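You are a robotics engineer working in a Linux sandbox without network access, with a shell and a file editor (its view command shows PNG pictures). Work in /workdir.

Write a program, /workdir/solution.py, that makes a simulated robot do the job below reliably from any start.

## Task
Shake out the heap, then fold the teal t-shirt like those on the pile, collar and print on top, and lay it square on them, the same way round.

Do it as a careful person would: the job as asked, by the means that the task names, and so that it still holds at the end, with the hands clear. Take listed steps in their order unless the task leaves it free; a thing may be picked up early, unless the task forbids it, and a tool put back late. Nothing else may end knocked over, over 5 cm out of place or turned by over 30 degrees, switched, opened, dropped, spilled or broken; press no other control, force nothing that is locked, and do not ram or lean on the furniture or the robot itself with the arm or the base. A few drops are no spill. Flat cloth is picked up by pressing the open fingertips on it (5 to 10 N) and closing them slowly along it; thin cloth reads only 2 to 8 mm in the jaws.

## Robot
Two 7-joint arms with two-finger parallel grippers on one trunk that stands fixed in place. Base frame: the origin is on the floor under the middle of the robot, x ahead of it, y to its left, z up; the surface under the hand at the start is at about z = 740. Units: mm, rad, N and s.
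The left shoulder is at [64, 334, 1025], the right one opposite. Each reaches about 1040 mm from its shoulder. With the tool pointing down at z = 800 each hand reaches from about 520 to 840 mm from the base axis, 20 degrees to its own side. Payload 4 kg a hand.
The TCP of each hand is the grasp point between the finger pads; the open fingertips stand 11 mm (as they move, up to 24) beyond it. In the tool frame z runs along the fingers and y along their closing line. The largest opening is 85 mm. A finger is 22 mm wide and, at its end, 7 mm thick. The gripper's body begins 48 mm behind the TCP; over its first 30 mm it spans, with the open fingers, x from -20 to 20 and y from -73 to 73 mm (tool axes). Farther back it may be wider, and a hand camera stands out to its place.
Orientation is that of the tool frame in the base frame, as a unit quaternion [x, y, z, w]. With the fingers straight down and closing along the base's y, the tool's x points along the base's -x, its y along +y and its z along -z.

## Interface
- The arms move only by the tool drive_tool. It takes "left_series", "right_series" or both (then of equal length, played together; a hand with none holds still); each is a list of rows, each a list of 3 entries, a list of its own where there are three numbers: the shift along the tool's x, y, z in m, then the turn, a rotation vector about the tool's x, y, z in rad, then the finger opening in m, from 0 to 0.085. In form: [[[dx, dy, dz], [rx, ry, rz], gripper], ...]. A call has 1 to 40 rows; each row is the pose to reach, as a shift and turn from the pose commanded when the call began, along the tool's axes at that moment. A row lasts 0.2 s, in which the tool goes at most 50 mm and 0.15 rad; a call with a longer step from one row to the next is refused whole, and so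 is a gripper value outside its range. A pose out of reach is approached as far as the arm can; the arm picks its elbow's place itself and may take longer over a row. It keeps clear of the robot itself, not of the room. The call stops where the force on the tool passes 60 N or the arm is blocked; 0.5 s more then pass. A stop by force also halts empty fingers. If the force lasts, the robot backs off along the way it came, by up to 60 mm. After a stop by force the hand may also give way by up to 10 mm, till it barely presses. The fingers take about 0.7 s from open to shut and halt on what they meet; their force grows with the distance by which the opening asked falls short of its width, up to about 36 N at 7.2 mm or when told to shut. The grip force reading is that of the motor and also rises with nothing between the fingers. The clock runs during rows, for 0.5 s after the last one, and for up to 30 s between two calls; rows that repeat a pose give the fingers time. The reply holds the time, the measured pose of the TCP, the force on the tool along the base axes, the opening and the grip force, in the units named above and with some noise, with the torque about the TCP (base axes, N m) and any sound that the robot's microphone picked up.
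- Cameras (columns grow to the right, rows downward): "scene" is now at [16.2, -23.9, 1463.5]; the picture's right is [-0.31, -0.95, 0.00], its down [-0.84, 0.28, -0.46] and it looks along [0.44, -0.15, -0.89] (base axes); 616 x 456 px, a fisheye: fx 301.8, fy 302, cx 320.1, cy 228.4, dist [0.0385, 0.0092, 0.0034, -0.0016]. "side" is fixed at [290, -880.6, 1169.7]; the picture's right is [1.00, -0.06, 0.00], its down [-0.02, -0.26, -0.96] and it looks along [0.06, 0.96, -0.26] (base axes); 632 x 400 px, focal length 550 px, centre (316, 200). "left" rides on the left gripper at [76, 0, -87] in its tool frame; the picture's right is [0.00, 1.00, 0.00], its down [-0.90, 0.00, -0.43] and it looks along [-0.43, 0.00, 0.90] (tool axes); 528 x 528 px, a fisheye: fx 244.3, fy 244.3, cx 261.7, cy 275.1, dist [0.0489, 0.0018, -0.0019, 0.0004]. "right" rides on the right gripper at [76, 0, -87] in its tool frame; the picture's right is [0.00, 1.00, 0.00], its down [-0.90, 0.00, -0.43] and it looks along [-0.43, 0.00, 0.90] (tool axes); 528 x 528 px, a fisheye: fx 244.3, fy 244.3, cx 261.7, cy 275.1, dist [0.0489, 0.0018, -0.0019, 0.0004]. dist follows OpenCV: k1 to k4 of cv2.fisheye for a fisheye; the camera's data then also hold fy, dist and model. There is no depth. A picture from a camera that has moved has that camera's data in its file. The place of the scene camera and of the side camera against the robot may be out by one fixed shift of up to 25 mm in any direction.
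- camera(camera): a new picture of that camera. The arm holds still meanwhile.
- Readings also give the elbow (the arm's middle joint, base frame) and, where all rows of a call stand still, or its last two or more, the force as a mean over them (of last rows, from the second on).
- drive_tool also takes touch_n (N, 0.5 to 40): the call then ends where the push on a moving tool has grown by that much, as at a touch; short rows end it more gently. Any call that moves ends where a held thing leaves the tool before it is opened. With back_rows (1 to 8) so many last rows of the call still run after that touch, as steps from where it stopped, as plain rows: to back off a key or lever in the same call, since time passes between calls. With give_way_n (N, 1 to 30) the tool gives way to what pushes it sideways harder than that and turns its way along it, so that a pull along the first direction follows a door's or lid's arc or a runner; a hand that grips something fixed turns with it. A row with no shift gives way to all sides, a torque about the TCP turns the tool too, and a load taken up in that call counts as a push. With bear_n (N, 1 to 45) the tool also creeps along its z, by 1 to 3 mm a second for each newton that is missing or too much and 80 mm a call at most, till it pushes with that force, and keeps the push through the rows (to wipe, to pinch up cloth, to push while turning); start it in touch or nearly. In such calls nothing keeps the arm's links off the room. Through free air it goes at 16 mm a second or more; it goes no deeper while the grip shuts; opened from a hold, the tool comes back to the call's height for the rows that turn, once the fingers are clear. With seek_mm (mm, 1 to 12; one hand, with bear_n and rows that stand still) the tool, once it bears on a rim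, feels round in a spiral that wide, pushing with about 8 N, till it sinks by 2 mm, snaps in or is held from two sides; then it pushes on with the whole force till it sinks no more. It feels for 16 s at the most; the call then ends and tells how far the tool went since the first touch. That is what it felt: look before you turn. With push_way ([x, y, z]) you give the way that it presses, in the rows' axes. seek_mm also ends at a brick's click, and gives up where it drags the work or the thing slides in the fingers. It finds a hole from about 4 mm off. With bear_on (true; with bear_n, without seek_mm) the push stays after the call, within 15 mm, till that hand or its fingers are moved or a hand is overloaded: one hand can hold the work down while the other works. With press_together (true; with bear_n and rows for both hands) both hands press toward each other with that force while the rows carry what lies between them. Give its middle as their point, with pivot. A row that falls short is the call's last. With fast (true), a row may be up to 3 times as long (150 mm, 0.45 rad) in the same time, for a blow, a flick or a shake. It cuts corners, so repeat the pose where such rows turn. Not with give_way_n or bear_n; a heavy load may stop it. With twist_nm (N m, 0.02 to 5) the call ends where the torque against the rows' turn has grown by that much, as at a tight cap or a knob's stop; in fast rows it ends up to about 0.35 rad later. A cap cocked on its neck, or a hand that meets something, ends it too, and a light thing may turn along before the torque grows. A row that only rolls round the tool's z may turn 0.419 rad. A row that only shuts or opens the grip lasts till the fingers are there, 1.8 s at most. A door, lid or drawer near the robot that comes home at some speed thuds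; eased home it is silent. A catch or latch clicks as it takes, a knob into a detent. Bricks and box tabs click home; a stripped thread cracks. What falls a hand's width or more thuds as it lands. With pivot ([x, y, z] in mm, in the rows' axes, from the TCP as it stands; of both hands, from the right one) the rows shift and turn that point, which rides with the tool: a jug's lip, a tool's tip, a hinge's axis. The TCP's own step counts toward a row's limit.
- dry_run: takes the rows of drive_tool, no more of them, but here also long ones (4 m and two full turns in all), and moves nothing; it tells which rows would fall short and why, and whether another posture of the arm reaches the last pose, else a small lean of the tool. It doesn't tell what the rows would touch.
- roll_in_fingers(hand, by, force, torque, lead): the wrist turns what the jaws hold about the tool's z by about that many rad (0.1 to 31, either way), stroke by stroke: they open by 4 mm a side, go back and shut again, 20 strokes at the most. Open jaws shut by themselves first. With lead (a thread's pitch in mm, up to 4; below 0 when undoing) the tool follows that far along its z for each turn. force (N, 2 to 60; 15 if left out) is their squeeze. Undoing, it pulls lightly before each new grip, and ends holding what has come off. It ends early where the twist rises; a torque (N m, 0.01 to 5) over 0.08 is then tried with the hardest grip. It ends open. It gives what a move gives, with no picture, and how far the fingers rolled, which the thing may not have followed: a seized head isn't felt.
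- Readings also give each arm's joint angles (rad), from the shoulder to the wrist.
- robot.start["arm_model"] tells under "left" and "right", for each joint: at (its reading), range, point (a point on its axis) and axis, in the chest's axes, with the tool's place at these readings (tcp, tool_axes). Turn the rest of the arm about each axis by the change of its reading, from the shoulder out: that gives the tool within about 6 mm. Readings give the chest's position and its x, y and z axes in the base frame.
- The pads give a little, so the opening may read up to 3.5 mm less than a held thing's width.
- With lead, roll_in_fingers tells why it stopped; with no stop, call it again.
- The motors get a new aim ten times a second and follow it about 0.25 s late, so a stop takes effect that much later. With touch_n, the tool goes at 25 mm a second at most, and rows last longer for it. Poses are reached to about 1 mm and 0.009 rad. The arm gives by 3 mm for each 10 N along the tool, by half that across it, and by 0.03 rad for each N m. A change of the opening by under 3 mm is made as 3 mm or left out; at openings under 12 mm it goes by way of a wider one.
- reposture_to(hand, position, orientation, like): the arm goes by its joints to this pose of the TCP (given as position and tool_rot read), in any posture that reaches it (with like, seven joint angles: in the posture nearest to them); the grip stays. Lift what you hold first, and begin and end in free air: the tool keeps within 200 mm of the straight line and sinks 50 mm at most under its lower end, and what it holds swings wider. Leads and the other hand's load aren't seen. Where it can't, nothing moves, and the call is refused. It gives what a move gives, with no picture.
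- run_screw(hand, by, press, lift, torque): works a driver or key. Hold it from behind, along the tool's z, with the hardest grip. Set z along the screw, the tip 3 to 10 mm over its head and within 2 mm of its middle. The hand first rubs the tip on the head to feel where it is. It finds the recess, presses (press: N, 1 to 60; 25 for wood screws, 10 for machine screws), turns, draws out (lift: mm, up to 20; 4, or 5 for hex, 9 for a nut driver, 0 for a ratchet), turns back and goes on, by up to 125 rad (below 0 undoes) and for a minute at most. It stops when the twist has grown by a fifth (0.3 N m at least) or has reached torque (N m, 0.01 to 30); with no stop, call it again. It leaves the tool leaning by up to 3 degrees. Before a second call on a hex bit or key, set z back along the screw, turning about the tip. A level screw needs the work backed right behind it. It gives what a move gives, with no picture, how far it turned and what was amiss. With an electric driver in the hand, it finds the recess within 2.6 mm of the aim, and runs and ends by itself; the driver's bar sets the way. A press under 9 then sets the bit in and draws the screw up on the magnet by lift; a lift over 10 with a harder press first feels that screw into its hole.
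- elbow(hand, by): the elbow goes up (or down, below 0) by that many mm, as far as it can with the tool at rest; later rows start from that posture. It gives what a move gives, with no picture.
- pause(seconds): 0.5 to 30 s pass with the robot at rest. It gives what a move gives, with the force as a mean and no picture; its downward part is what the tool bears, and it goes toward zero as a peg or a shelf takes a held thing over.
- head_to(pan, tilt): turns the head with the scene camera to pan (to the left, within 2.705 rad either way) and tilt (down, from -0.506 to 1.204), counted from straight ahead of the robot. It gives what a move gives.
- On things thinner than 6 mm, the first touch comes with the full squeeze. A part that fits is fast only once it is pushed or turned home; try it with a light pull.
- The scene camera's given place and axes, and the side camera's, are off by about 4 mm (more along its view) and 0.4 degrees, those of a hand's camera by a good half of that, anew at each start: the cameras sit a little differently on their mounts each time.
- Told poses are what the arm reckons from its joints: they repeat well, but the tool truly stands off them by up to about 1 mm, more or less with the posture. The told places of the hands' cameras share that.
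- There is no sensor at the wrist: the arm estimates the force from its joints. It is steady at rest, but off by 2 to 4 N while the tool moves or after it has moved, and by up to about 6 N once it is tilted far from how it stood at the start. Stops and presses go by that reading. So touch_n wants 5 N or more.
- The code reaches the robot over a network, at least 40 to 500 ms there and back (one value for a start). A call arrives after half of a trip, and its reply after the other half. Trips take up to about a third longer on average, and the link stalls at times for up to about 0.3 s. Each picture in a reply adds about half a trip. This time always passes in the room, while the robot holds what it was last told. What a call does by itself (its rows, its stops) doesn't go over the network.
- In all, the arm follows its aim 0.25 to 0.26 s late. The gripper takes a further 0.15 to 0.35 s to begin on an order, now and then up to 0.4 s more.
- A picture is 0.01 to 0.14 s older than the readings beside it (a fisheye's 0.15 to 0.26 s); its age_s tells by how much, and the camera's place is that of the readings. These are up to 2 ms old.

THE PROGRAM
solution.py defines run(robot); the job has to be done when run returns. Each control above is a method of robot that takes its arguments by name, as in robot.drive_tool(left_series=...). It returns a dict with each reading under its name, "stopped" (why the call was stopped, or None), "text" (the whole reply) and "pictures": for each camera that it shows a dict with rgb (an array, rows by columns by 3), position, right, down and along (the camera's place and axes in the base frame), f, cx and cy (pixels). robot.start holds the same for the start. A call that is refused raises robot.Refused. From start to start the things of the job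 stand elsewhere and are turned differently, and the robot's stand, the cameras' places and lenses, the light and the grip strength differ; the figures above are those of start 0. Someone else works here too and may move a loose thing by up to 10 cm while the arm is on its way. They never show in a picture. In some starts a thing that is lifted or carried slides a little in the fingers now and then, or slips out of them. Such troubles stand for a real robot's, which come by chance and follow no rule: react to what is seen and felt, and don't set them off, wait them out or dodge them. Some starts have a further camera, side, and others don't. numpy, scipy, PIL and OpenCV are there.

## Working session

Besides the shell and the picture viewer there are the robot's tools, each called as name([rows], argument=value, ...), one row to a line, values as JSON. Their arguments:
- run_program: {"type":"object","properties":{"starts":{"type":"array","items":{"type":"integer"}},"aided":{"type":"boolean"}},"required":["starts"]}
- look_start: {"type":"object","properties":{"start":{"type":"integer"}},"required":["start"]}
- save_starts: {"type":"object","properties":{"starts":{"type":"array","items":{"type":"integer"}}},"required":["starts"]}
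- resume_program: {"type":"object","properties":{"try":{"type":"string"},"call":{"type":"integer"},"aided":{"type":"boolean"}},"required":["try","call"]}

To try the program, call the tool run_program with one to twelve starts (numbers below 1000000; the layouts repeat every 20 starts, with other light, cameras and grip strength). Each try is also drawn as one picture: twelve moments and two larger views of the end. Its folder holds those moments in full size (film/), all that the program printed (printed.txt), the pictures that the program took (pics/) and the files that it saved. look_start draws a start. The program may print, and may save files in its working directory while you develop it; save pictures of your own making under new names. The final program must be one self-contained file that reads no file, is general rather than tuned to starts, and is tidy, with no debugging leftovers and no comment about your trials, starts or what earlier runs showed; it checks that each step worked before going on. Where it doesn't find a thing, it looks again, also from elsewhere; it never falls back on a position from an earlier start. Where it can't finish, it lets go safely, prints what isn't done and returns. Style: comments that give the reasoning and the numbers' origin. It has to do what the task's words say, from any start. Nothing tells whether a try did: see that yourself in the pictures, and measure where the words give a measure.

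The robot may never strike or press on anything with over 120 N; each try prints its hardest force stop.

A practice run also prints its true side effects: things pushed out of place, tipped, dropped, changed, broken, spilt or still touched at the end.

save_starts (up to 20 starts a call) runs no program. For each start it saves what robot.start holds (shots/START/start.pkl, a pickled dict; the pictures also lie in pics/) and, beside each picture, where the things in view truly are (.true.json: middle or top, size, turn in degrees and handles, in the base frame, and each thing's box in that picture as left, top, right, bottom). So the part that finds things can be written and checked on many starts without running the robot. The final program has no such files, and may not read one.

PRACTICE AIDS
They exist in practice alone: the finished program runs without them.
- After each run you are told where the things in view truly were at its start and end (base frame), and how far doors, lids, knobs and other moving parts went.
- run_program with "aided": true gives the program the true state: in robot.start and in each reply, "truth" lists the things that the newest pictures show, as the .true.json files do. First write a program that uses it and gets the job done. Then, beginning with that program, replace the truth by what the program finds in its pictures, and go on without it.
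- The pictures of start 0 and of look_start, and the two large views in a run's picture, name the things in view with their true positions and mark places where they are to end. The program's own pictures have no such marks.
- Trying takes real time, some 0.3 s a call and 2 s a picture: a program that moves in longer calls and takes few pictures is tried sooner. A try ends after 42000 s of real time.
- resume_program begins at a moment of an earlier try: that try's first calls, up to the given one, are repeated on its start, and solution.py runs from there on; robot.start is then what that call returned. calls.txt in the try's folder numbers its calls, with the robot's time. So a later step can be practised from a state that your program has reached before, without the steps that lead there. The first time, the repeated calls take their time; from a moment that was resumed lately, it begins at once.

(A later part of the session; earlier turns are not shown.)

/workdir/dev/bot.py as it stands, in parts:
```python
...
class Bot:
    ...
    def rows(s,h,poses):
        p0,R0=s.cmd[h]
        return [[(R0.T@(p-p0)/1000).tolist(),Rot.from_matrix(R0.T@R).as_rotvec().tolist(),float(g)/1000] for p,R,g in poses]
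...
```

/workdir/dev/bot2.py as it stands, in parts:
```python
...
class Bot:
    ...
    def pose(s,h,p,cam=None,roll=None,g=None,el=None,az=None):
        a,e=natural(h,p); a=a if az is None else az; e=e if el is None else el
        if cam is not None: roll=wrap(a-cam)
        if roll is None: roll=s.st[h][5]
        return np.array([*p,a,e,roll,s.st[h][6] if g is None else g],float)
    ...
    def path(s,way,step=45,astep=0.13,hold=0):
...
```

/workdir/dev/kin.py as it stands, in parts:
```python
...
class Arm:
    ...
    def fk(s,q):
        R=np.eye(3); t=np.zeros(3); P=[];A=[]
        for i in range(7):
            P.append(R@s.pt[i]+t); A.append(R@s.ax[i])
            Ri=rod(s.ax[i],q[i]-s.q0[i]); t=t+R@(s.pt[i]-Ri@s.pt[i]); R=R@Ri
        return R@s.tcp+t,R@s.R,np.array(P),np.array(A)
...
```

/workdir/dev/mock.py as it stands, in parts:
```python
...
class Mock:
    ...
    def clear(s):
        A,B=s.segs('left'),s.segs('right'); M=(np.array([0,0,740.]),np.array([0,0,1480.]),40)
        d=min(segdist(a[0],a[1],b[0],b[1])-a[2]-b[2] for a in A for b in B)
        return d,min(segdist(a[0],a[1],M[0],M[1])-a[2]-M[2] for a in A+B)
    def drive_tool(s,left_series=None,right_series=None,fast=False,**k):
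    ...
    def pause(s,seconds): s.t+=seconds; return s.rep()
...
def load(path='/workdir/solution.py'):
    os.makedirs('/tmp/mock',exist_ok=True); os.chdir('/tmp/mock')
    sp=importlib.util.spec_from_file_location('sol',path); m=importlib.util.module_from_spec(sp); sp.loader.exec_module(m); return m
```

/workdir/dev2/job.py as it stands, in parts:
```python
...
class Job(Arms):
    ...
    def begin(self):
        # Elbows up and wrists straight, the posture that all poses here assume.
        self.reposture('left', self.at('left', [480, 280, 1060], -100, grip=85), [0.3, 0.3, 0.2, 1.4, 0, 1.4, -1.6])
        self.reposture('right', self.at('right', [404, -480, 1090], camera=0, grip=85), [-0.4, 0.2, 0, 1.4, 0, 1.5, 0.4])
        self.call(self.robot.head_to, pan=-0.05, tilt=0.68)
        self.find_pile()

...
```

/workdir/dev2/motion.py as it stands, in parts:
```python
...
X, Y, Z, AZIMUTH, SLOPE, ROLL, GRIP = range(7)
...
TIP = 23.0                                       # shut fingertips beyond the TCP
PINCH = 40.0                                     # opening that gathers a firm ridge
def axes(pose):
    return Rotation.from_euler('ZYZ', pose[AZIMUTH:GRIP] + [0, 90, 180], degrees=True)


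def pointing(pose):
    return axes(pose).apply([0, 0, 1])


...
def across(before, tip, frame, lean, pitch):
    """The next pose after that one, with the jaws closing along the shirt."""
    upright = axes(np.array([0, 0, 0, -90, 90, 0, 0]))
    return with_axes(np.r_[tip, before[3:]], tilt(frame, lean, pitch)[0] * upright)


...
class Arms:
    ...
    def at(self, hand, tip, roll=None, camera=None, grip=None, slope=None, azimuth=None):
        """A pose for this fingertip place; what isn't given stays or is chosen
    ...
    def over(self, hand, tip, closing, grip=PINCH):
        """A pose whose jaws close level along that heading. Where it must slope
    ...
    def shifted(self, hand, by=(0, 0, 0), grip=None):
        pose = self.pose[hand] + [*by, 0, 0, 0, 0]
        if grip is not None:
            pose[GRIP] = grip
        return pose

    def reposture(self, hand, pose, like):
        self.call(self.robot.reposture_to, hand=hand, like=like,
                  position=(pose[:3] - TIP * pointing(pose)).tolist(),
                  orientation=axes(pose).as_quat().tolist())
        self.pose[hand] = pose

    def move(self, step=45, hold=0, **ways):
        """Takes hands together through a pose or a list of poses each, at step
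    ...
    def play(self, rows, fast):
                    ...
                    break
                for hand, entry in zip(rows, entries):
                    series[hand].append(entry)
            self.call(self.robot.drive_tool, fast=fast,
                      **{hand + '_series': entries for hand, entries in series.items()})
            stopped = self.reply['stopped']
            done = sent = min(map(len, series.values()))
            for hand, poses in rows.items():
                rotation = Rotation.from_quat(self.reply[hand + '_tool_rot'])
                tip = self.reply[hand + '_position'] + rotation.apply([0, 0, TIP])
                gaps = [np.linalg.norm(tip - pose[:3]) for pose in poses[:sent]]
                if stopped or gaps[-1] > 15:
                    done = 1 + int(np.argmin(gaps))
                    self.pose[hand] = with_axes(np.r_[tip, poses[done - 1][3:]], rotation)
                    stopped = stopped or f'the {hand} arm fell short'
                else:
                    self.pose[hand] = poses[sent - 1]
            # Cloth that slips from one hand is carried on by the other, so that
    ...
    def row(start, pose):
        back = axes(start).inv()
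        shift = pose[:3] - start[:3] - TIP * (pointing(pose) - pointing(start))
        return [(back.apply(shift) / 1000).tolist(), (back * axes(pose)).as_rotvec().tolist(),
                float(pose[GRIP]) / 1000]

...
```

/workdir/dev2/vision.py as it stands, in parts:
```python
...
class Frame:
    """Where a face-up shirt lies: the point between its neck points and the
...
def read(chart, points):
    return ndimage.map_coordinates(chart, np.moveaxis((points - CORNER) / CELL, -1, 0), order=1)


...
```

View /workdir/view/a.png

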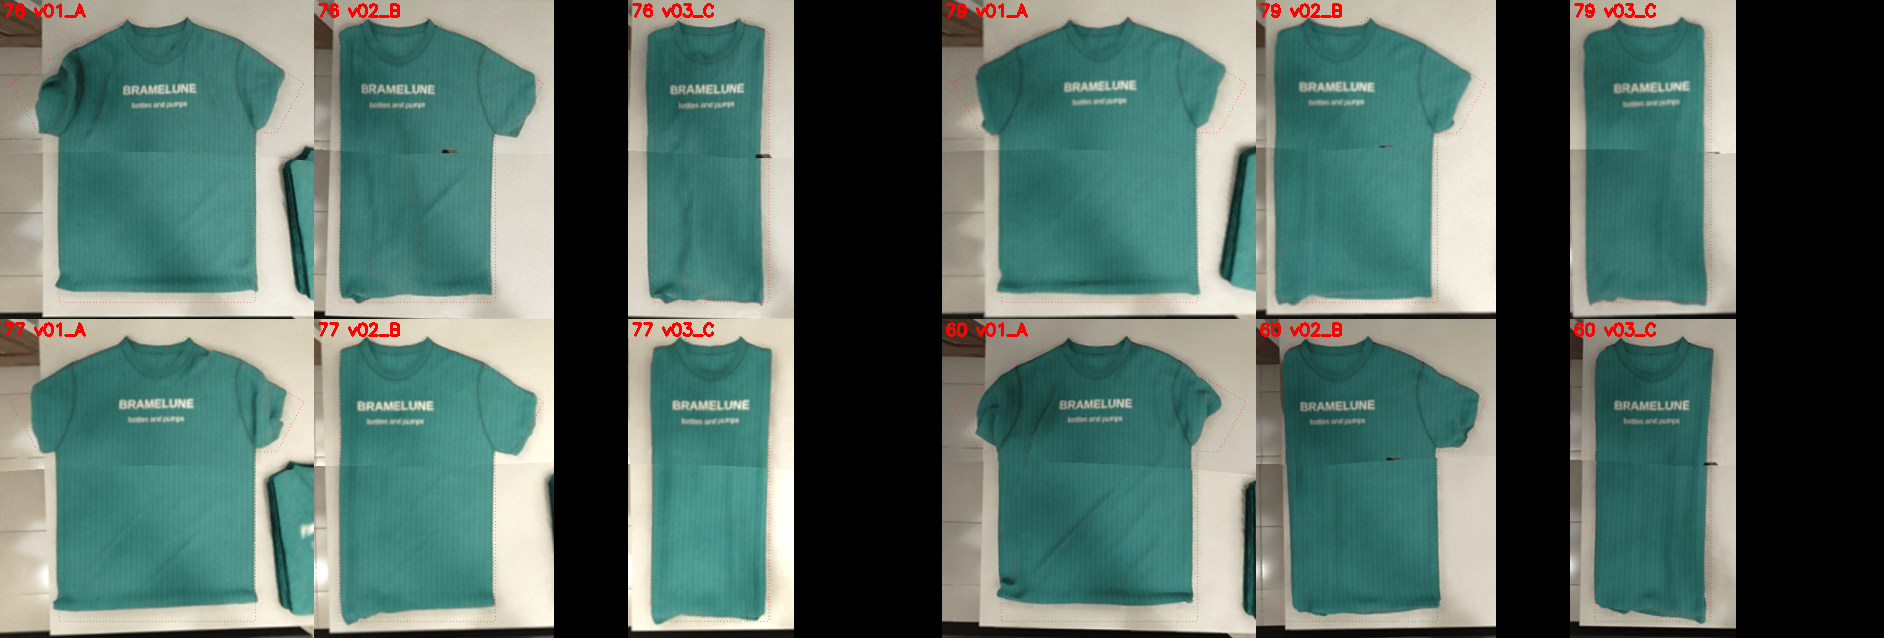

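```bash
cd /workdir/runs; grep -rhoi -E ".{0,120}(out of reach|fell short|falls short|commanded pose is).{0,160}" 00*/printed.txt 00*/log.txt 2>/dev/null | cut -c1-300 | sort | uniq | head -12; for s in 60 73 77; do grep -E "drive stack" 014_start$s/log.txt | cut -c1-200 | tail -7; echo; done; grep -A1 -h "tuck (" 014_start78/log.txt | cut -c1-200 | head -4;  grep -A1 -h "tuck/pinch (" 014_start78/log.txt | cut -c1-200 | head -2
```

```text
TROUBLE stopped in row 17 (left hand): the held thing left the tool; the commanded pose is now the measured one
pped in row 19 (right hand): the force on the tool passed its limit at 76 N (the readings are from after the stop); the commanded pose is now the measured one
pped in row 19 (right hand): the force on the tool passed its limit at 79 N (the readings are from after the stop); the commanded pose is now the measured one
r [519.1, -419.4, 1330.2] F[-0.4, -0.4, -0.8] o9.1 STOP stopped in row 3 (left hand): the held thing left the tool; the commanded pose is now the measured one
trouble stopped in row 17 (left hand): the held thing left the tool; the commanded pose is now the measured one
| r [254.9, -620.5, 819.2] F[2.7, -0.7, 2.9] o5.8 STOP stopped in row 17 (left hand): the held thing left the tool; the commanded pose is now the measured one
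#91 [3263s 202.9] drive stack (14) | l [719.6, 79.3, 1141.5] F[-3.7, 0.7, 0.8] o7.2 | r [712.8, -81.7, 1151.7] F[2.4, 2.0, 0.8] o6.0 
#93 [3463s 212.3] drive stack (40) | l [582.3, -529.3, 1161.5] F[0.2, 1.3, 2.0] o6.0 | r [583.3, -690.3, 1179.1] F[2.0, 2.4, 1.5] o6.0 
#94 [3483s 213.3] drive stack (2) | l [582.3, -529.3, 1161.5] F[0.1, 1.2, 2.1] o6.0 | r [583.3, -690.3, 1179.2] F[1.9, 2.3, 1.5] o6.0 
#96 [3635s 219.7] drive stack (26) | l [246.3, -532.4, 816.6] F[2.3, 1.8, 8.1] o4.0 | r [242.8, -692.6, 821.3] F[3.4, 1.9, 4.0] o6.0 
#97 [3685s 222.7] drive stack/release (4) | l [247.2, -532.4, 818.3] F[-0.8, 1.7, 1.2] o36.0 | r [243.1, -692.4, 821.7] F[-0.7, 1.2, 0.8] o36.0 
#98 [3699s 224.1] drive stack/release (3) | l [227.6, -531.0, 884.6] F[-0.8, 1.3, 2.4] o36.0 | r [228.2, -692.7, 894.6] F[0.7, 3.1, 0.1] o36.0 
#99 [3702s 229.3] drive stack (12) | l [430.8, 419.1, 1083.5] F[-0.6, 0.6, 1.0] o36.0 | r [327.2, -613.2, 1112.3] F[1.6, 3.0, 1.1] o85.2 

#90 [3159s 199.2] drive stack/pinch (4) | l [537.7, 74.5, 765.5] F[0.5, -1.3, 8.5] o4.1 | r [546.4, -78.9, 769.5] F[0.4, -0.3, 9.4] o6.7 
#91 [3258s 203.0] drive stack (14) | l [734.5, 90.5, 1141.4] F[-0.8, -2.1, -1.2] o3.6 | r [734.7, -82.1, 1150.1] F[-0.8, -1.8, -1.3] o6.5 
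#93 [3411s 210.5] drive stack (31) | l [587.9, -397.1, 1170.3] F[-1.5, -1.6, 0.0] o3.1 | r [608.2, -567.8, 1181.1] F[-0.6, -1.7, 0.9] o6.5 
#95 [3522s 215.5] drive stack (19) | l [245.1, -444.2, 810.4] F[1.5, -0.2, 3.9] o3.1 | r [268.2, -615.0, 819.9] F[0.9, 0.1, 2.2] o6.5 
#96 [3570s 217.6] drive stack/release (4) | l [243.2, -444.1, 808.5] F[-1.4, -1.0, 0.5] o36.5 | r [267.5, -615.7, 819.4] F[-2.6, 0.1, 0.9] o36.5 
#97 [3592s 219.0] drive stack/release (3) | l [229.4, -446.5, 884.6] F[-0.7, -1.1, 0.3] o36.5 | r [253.8, -617.5, 894.5] F[-1.5, -0.4, 0.4] o36.5 
#98 [3595s 223.8] drive stack (12) | l [428.7, 421.3, 1083.8] F[1.4, -1.4, 0.3] o36.5 | r [342.3, -518.3, 1112.8] F[-0.5, 0.0, 0.7] o85.2 

#90 [3300s 205.6] drive stack/pinch (4) | l [528.0, 67.9, 767.3] F[0.3, 1.8, 12.4] o7.6 | r [526.5, -97.0, 769.1] F[-0.5, -3.0, 10.3] o7.6 
#91 [3396s 209.5] drive stack (15) | l [726.0, 72.0, 1142.2] F[0.3, 0.1, -0.1] o6.3 | r [716.9, -110.8, 1151.0] F[2.5, -0.1, -1.3] o6.9 
#93 [3550s 217.3] drive stack (32) | l [587.4, -398.4, 1170.8] F[2.0, -0.8, 0.3] o6.3 | r [599.1, -580.7, 1181.7] F[0.7, -0.8, 0.0] o6.9 
#95 [3656s 222.7] drive stack (20) | l [245.2, -426.7, 813.8] F[6.6, 1.5, 6.3] o6.9 | r [255.7, -607.3, 820.5] F[1.5, -0.5, 1.3] o6.9 
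#96 [3707s 225.8] drive stack/release (4) | l [245.6, -426.7, 815.6] F[1.5, 1.1, -0.9] o36.3 | r [255.5, -607.2, 819.7] F[2.0, -1.5, 0.9] o36.0 
#97 [3721s 228.0] drive stack/release (3) | l [227.6, -426.7, 883.1] F[2.4, 1.9, 1.4] o36.3 | r [241.7, -609.1, 894.6] F[1.0, -0.9, -0.6] o36.0 
#98 [3725s 233.9] drive stack (12) | l [430.8, 418.9, 1083.3] F[-0.5, -1.0, 1.8] o36.3 | r [336.1, -515.6, 1113.1] F[0.9, -1.8, -0.8] o85.1 

#62 [2238s 130.5] drive fold_side/tuck (9) | l [846.8, -32.7, 812.0] F[0.4, 3.8, 3.7] o40.8 | r [278.2, -11.6, 807.9] F[1.5, 0.2, -1.5] o40.5 
   q [0.703, 1.246, 0.525, 0.759, -0.182, 0.574, -0.522] [0.953, 0.55, -0.019, 2.032, 0.017, 0.564, -1.011]
--
#65 [2369s 135.9] drive fold_side/tuck (9) | l [850.7, -222.8, 942.1] F[1.0, 4.2, -0.3] o3.5 | r [261.8, -218.2, 952.7] F[3.7, 2.1, -1.2] o4.5 
#63 [2250s 131.4] drive fold_side/tuck/pinch (2) | l [846.7, -28.8, 766.2] F[3.2, 3.2, 6.7] o40.8 | r [278.6, -11.1, 766.0] F[-0.5, -0.5, 10.3] o40.5 
   q [0.702, 1.314, 0.529, 0.761, -0.185, 0.518, -0.546] [0.955, 0.649, -0.014, 2.054, 0.017, 0.44, -1.009]
```

```bash
cd /workdir/dev2 && cat vision.py motion.py job.py > /workdir/solution.py && cat >> /workdir/solution.py <<'EOF'

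def run(robot):
    np.set_printoptions(precision=1, suppress=True)
    j = Job(robot); j.begin()
    def go(hand, poses, tag):
        series = [j.row(j.pose[hand], p) for p in poses]
        r = robot.drive_tool(**{hand + '_series': series}); j.pose[hand] = poses[-1]
        R = Rotation.from_quat(r[hand + '_tool_rot'])
        print(tag, r[hand + '_position'] + R.apply([0, 0, TIP]) - poses[-1][:3], round(np.degrees((R.inv() * axes(poses[-1])).magnitude()), 1), r['stopped'], '|', r['text'][:r['text'].find('left_position')][:330].replace('\n', ' '))
    for far in (790, 830):
        j.move(right=j.at('right', [650, -330, 1090], camera=0, slope=90))
        a = j.pose['right']; b = a + [far - 650, 0, 0, 0, 0, 0, 0]
        go('right', list(np.linspace(a, b, 6)[1:]), 'out')
        go('right', list(np.linspace(b, a, 6)[1:]), 'back')
        j.reposture('right', j.at('right', [430, -700, 1090], camera=0), [-0.4, 0.2, 0, 1.4, 0, 1.5, 0.4])
    f = Frame([0, 0], 0)
    tip = [420, 40, 900]
    j.move(left=across(j.at('left', tip, camera=-90), tip, f, 60, 0))
    j.move(left=j.shifted('left', [0, -560, 0]))
    a = j.pose['left']; b = a + [-185, 0, -45, 0, 0, 0, 0]
    go('left', list(np.linspace(a, b, 7)[1:]), 'near')
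    go('left', [b, b, b], 'stay')
    go('left', list(np.linspace(b, a, 7)[1:]), 'back')
EOF
python3 -m py_compile /workdir/solution.py
```

```text
(no output)
```

run_program(starts=[60], aided=true)

```text
start 60: the program ran to its end; ended at 62 s after 21 calls; force stops 0; side effects: none; picture: runs/015_start60/film.png
truly, at the start (base frame, mm): teal t-shirt middle [393.0, -157.0, 784.0], its own corners (two of the hem, then the upper outer ends) [[487.0, -149.0, 744.0], [383.0, -176.0, 742.0], [474.0, -32.0, 752.0], [462.0, -217.0, 741.0]], the middle of its top edge [284.0, -126.0, 745.0], 12% lying open; folded teal t-shirt middle [406.0, -609.0, 769.0], turned -89.0 degrees; folded teal t-shirt middle [420.0, -606.0, 749.0], turned -90.0 degrees
truly, at the end (base frame, mm): teal t-shirt middle [393.0, -157.0, 784.0], its own corners (two of the hem, then the upper outer ends) [[487.0, -149.0, 744.0], [383.0, -176.0, 742.0], [474.0, -32.0, 752.0], [462.0, -217.0, 741.0]], the middle of its top edge [284.0, -126.0, 745.0], 12% lying open; folded teal t-shirt middle [406.0, -609.0, 769.0], turned -89.0 degrees; folded teal t-shirt middle [420.0, -606.0, 749.0], turned -90.0 degrees
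out [-102.9   -0.    -0.5] 0.3 None | clock: 32.1 
back [-103.8    0.    -1.2] 0.4 None | clock: 34.0 
out [-143.1    0.2   -0.5] 0.1 None | clock: 41.5 
back [-144.2    0.1   -0.9] 0.2 None | clock: 43.7 
near [ 0.6 -0.4 -0. ] 0.2 None | clock: 59.1 
stay [ 0.6 -0.4  0.3] 0.1 None | clock: 60.4 
back [-0.6  0.4 -0.4] 0.1 None | clock: 62.4
```

```bash
cd /workdir/dev2 && cat > t8.py <<'EOF'
import sys,glob,re,json,pickle,numpy as np; sys.path.insert(0,'/workdir/dev')
from mock import *
exec(open('/workdir/dev2/vision.py').read()); exec(open('/workdir/dev2/motion.py').read())
np.set_printoptions(precision=1,suppress=True,linewidth=200)
M=Mock(0)
for d in sorted(glob.glob('/workdir/runs/014_*')):
    L=open(d+'/log.txt').read().split('\n')
    i=[k for k,l in enumerate(L) if 'drive stack/release' in l]
    if not i: continue
    i=i[0]; q=[np.array(json.loads(x)) for x in re.findall(r'\[.*?\]',L[i+1])]; st=json.loads(L[i+2][6:])
    M.q={'left':q[0],'right':q[1]}; p,R,P,A=M.arm['left'].fk(q[0]); c=np.array(st['left'])
    meas=np.array(json.loads(re.search(r'\| l (\[.*?\])',L[i])[1]))
    print(d[-2:],'res',meas-(c[:3]-TIP*pointing(c)),'ang',np.degrees((Rotation.from_matrix(R)*axes(c).inv()).as_rotvec()),'q',q[0],'elbow',P[3],'wrist',p-309.5*R[:,2],'cam',p+R@[76,0,-87],'clear',np.array(M.clear()))
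EOF
python3 t8.py; python3 -c "
import pickle;s=pickle.load(open('/workdir/shots/0/start.pkl','rb'));print([j['range'] for j in s['arm_model']['left']['joints']] if 'joints' in s['arm_model']['left'] else s['arm_model']['left'].keys())"; ls /workdir/runs/014_start60/film
```

```text
60 res [ 5.8 -0.9  9.8] ang [-1.  -1.   0.5] q [ 1.   1.3 -0.5  1.1  0.1 -0.2  0.5] elbow [ 265.8  -12.1 1157.6] wrist [ 239.9 -262.1  968.7] cam [ 243.9 -493.5  927.5] clear [ 85.7 135.9]
63 res [ 4.  -1.1  7.1] ang [-0.8 -0.7  0.3] q [ 0.8  1.3 -0.9  1.2  0.  -0.1  1. ] elbow [ 359.9   53.3 1127.7] wrist [ 305.6 -211.4  966.9] cam [ 279.8 -441.2  924.4] clear [117.2 196.3]
71 res [3.6 0.3 4.9] ang [-0.8 -0.5  0.2] q [ 0.7  1.6 -1.2  0.9  0.7  0.3  0.8] elbow [ 386.1   64.3 1038.2] wrist [ 379.1 -241.6  965.7] cam [ 317.6 -464.4  922.6] clear [115.7 208.1]
72 res [ 1.3 -0.8  4.5] ang [-0.5 -0.8  0.4] q [ 0.7  1.2 -0.8  1.6  0.1 -0.4  0.8] elbow [ 363.8   82.1 1177.4] wrist [ 266.7 -128.3  964.9] cam [ 257.8 -359.2  921.5] clear [ 91.2 207.6]
73 res [-0.6  0.3  0. ] ang [-0.2 -0.1  0.3] q [ 1.1  1.1 -0.4  1.5 -0.  -0.5  0.4] elbow [ 245.8    4.4 1215.8] wrist [ 206.2 -178.4  963. ] cam [ 239.3 -406.8  918.3] clear [ 69.9 128.4]
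74 res [ 3.8 -0.4  6.2] ang [-0.6 -0.4  0.5] q [ 1.   1.2 -0.5  1.2 -0.1 -0.2  0.7] elbow [ 282.1    1.  1164.1] wrist [ 250.2 -241.   965.9] cam [ 272.2 -471.1  922.8] clear [100.8 148.6]
76 res [ 3.9 -1.   6.4] ang [-0.8 -1.   0.4] q [ 1.1  1.2 -0.4  1.3 -0.  -0.3  0.4] elbow [ 241.1  -13.8 1185.9] wrist [ 226.1 -237.5  965.5] cam [ 257.2 -466.8  923.7] clear [ 80.5 119.2]
77 res [ 4.1 -0.7  7.1] ang [-0.6 -0.9  0.5] q [ 0.8  1.2 -0.7  1.6 -0.2 -0.5  0.9] elbow [ 328.1   45.7 1180.8] wrist [ 220.2 -158.1  967. ] cam [ 241.  -388.3  924.3] clear [ 79.2 180.6]
78 res [ 5.5 -1.   9.2] ang [-0.8 -1.1  0.5] q [ 1.2  1.3 -0.3  1.  -0.1 -0.1  0.4] elbow [ 202.2  -45.6 1150.2] wrist [ 213.1 -302.3  969. ] cam [ 241.9 -531.9  927.2] clear [56.6 86.7]
79 res [ 5.2 -1.3  9.7] ang [-0.8 -0.9  0.6] q [ 0.6  1.3 -0.9  1.4  0.  -0.1  1.1] elbow [ 392.5   95.5 1132. ] wrist [ 320.8 -163.9  969.4] cam [ 286.2 -392.5  926.7] clear [128.  218.1]
dict_keys(['at', 'range', 'point', 'axis', 'slides', 'tcp', 'tool_axes'])
00_0s.png
01_27s.png
02_47s.png
03_65s.png
04_85s.png
05_97s.png
06_114s.png
07_129s.png
08_157s.png
09_191s.png
10_213s.png
11_232s.png
```

```bash
cd /workdir/dev2 && cat vision.py motion.py job.py > /workdir/solution.py && cat >> /workdir/solution.py <<'EOF'

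def run(robot):
    np.set_printoptions(precision=1, suppress=True)
    j = Job(robot); j.begin()
    def res(hand, r):
        R = Rotation.from_quat(r[hand + '_tool_rot'])
        return r[hand + '_position'] + R.apply([0, 0, TIP]) - j.pose[hand][:3], r[hand + '_joint angles']
    def play(rows, fast):
        series = {h + '_series': [j.row(j.pose[h], p) for p in ps] for h, ps in rows.items()}
        j.reply = robot.drive_tool(fast=fast, **series)
        for h in rows: j.pose[h] = rows[h][-1]
    j.play = play
    for y in (-7, -30):
        j.move(step=90, left=[j.at('left', [380, 150, 950]), j.at('left', j.PARKED['left'], 0)], right=j.at('right', [684, -101, 1090], camera=0, grip=85))
        hover = j.over('left', [862, y, 785], 88); hover[SLOPE] = 50
        j.move(step=90, left=[j.at('left', [640, y + 120, 980], 0, grip=PINCH), hover + [-20, 0, 65, 0, 0, 0, 0], hover],
               right=[j.over('right', [400, -180, 950], 88), j.over('right', [273, 20, 950], 88), j.over('right', [273, 20, 900], 88)])
        print('hover', *res('left', j.reply))
        print('pause', *res('left', robot.pause(seconds=0.5)))
        j.move(left=j.shifted('left', [0, 0, 10]), hold=2); print('hold', *res('left', j.reply))
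        j.move(step=90, left=j.at('left', [640, 250, 1000]), right=j.at('right', [400, -300, 1000]))
    j.move(right=j.at('right', [650, -330, 1090], camera=0, slope=90))
    a = j.pose['right']
    for d in (45, 70):
        j.pose['right'] = a
        play({'right': list(np.linspace(a, a + [d, 0, 0, 0, 0, 0, 0], 4)[1:])}, False)
        print(d, *res('right', j.reply), [l for l in j.reply['text'].split('\n') if not l.startswith(('left_', 'right_'))], list(j.reply))
        play({'right': list(np.linspace(j.pose['right'], a, 4)[1:])}, False)
        print('back', *res('right', j.reply))
EOF
python3 -m py_compile /workdir/solution.py
```

```text
(no output)
```

run_program(starts=[66], aided=true)

```text
start 66: the program ran to its end; ended at 64 s after 22 calls; force stops 0; side effects: none; picture: runs/016_start66/film.png
truly, at the start (base frame, mm): teal t-shirt middle [393.0, -157.0, 784.0], its own corners (two of the hem, then the upper outer ends) [[487.0, -149.0, 744.0], [383.0, -176.0, 742.0], [474.0, -32.0, 752.0], [462.0, -217.0, 741.0]], the middle of its top edge [284.0, -126.0, 745.0], 12% lying open; folded teal t-shirt middle [408.0, -533.0, 769.0], turned -86.0 degrees; folded teal t-shirt middle [421.0, -525.0, 749.0], turned -87.0 degrees
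truly, at the end (base frame, mm): teal t-shirt middle [393.0, -157.0, 784.0], its own corners (two of the hem, then the upper outer ends) [[487.0, -149.0, 744.0], [383.0, -176.0, 742.0], [474.0, -32.0, 752.0], [462.0, -217.0, 741.0]], the middle of its top edge [284.0, -126.0, 745.0], 12% lying open; door lever middle [1022.0, 411.0, 1021.0], turned to -0.0 degrees (shut 0.0, open 40.0)
truly, parts that move: door lever turns from 0 (shut) to 40 (open) degrees: -0 at the start, -0 to -0 on the way, -0 at the end
hover [ 0.4 -0.3  0.7] [0.326, 1.271, -0.583, 0.803, 1.276, 0.761, -1.127]
pause [ 0.2 -0.3  0.2] [0.326, 1.271, -0.583, 0.803, 1.274, 0.761, -1.127]
hold [ 0.2  0.  -0.4] [0.326, 1.257, -0.588, 0.803, 1.264, 0.771, -1.114]
hover [0.1 0.3 0.4] [0.363, 1.304, -0.616, 0.728, 1.281, 0.799, -1.103]
pause [-0.5  0.4 -0.1] [0.363, 1.304, -0.616, 0.73, 1.281, 0.799, -1.103]
hold [-0.4 -0.2 -0.3] [0.363, 1.292, -0.621, 0.724, 1.271, 0.812, -1.087]
45 [-9.3  0.7  0.4] [-0.002, 0.953, -0.01, 0.105, 0.009, 2.056, -0.002] ['clock: 58.1', 'right hand out of reach, approached as far as the arm can: row 3 (row 3: joint 6 at its end (1 is at the shoulder); short by 9.0 mm and 0.0 rad)', "right joints allow a turn about the tool's z of: [2.967, -2.967]", 'chest position: [-0.1, 0.1, 1024.8]', 'chest axes: [[1.0, 0.0, 0.0], [0.0, 1.0, 0.0], [0.0, 0.0, 1.0]]', 'head pan, tilt: [-0.049, 0.681]'] ['stopped', 'text', 'clock', 'left_position', 'left_tool_rot', 'left_ft_force', 'left_torque', 'left_opening', 'left_gripper_force', 'left_joint angles', 'left_elbow', 'right_position', 'right_tool_rot', 'right_ft_force', 'right_torque', 'right_opening', 'right_gripper_force', 'right_joint angles', 'right_elbow', 'right hand out of reach, approached as far as the arm can', "right joints allow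 a turn about the tool's z of", 'chest position', 'chest axes', 'head pan, tilt', 'truth', 'pictures']
back [-8.4  0.3 -0.4] [-0.01, 0.688, -0.026, 0.651, 0.016, 1.777, -0.007]
70 [-33.    0.5  -0.7] [-0.002, 0.962, -0.009, 0.089, 0.007, 2.063, -0.002] ['clock: 62.1', 'right hand out of reach, approached as far as the arm can: row 3 (row 3: joint 6 at its end (1 is at the shoulder); short by 24.0 mm and 0.0 rad)', "right joints allow a turn about the tool's z of: [2.967, -2.967]", 'chest position: [-0.1, 0.1, 1024.8]', 'chest axes: [[1.0, 0.0, 0.0], [0.0, 1.0, 0.0], [0.0, 0.0, 1.0]]', 'head pan, tilt: [-0.049, 0.681]'] ['stopped', 'text', 'clock', 'left_position', 'left_tool_rot', 'left_ft_force', 'left_torque', 'left_opening', 'left_gripper_force', 'left_joint angles', 'left_elbow', 'right_position', 'right_tool_rot', 'right_ft_force', 'right_torque', 'right_opening', 'right_gripper_force', 'right_joint angles', 'right_elbow', 'right hand out of reach, approached as far as the arm can', "right joints allow a turn about the tool's z of", 'chest position', 'chest axes', 'head pan, tilt', 'truth', 'pictures']
back [-32.9  -0.5  -1.6] [-0.016, 0.6, -0.03, 0.817, 0.016, 1.698, -0.009]
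```

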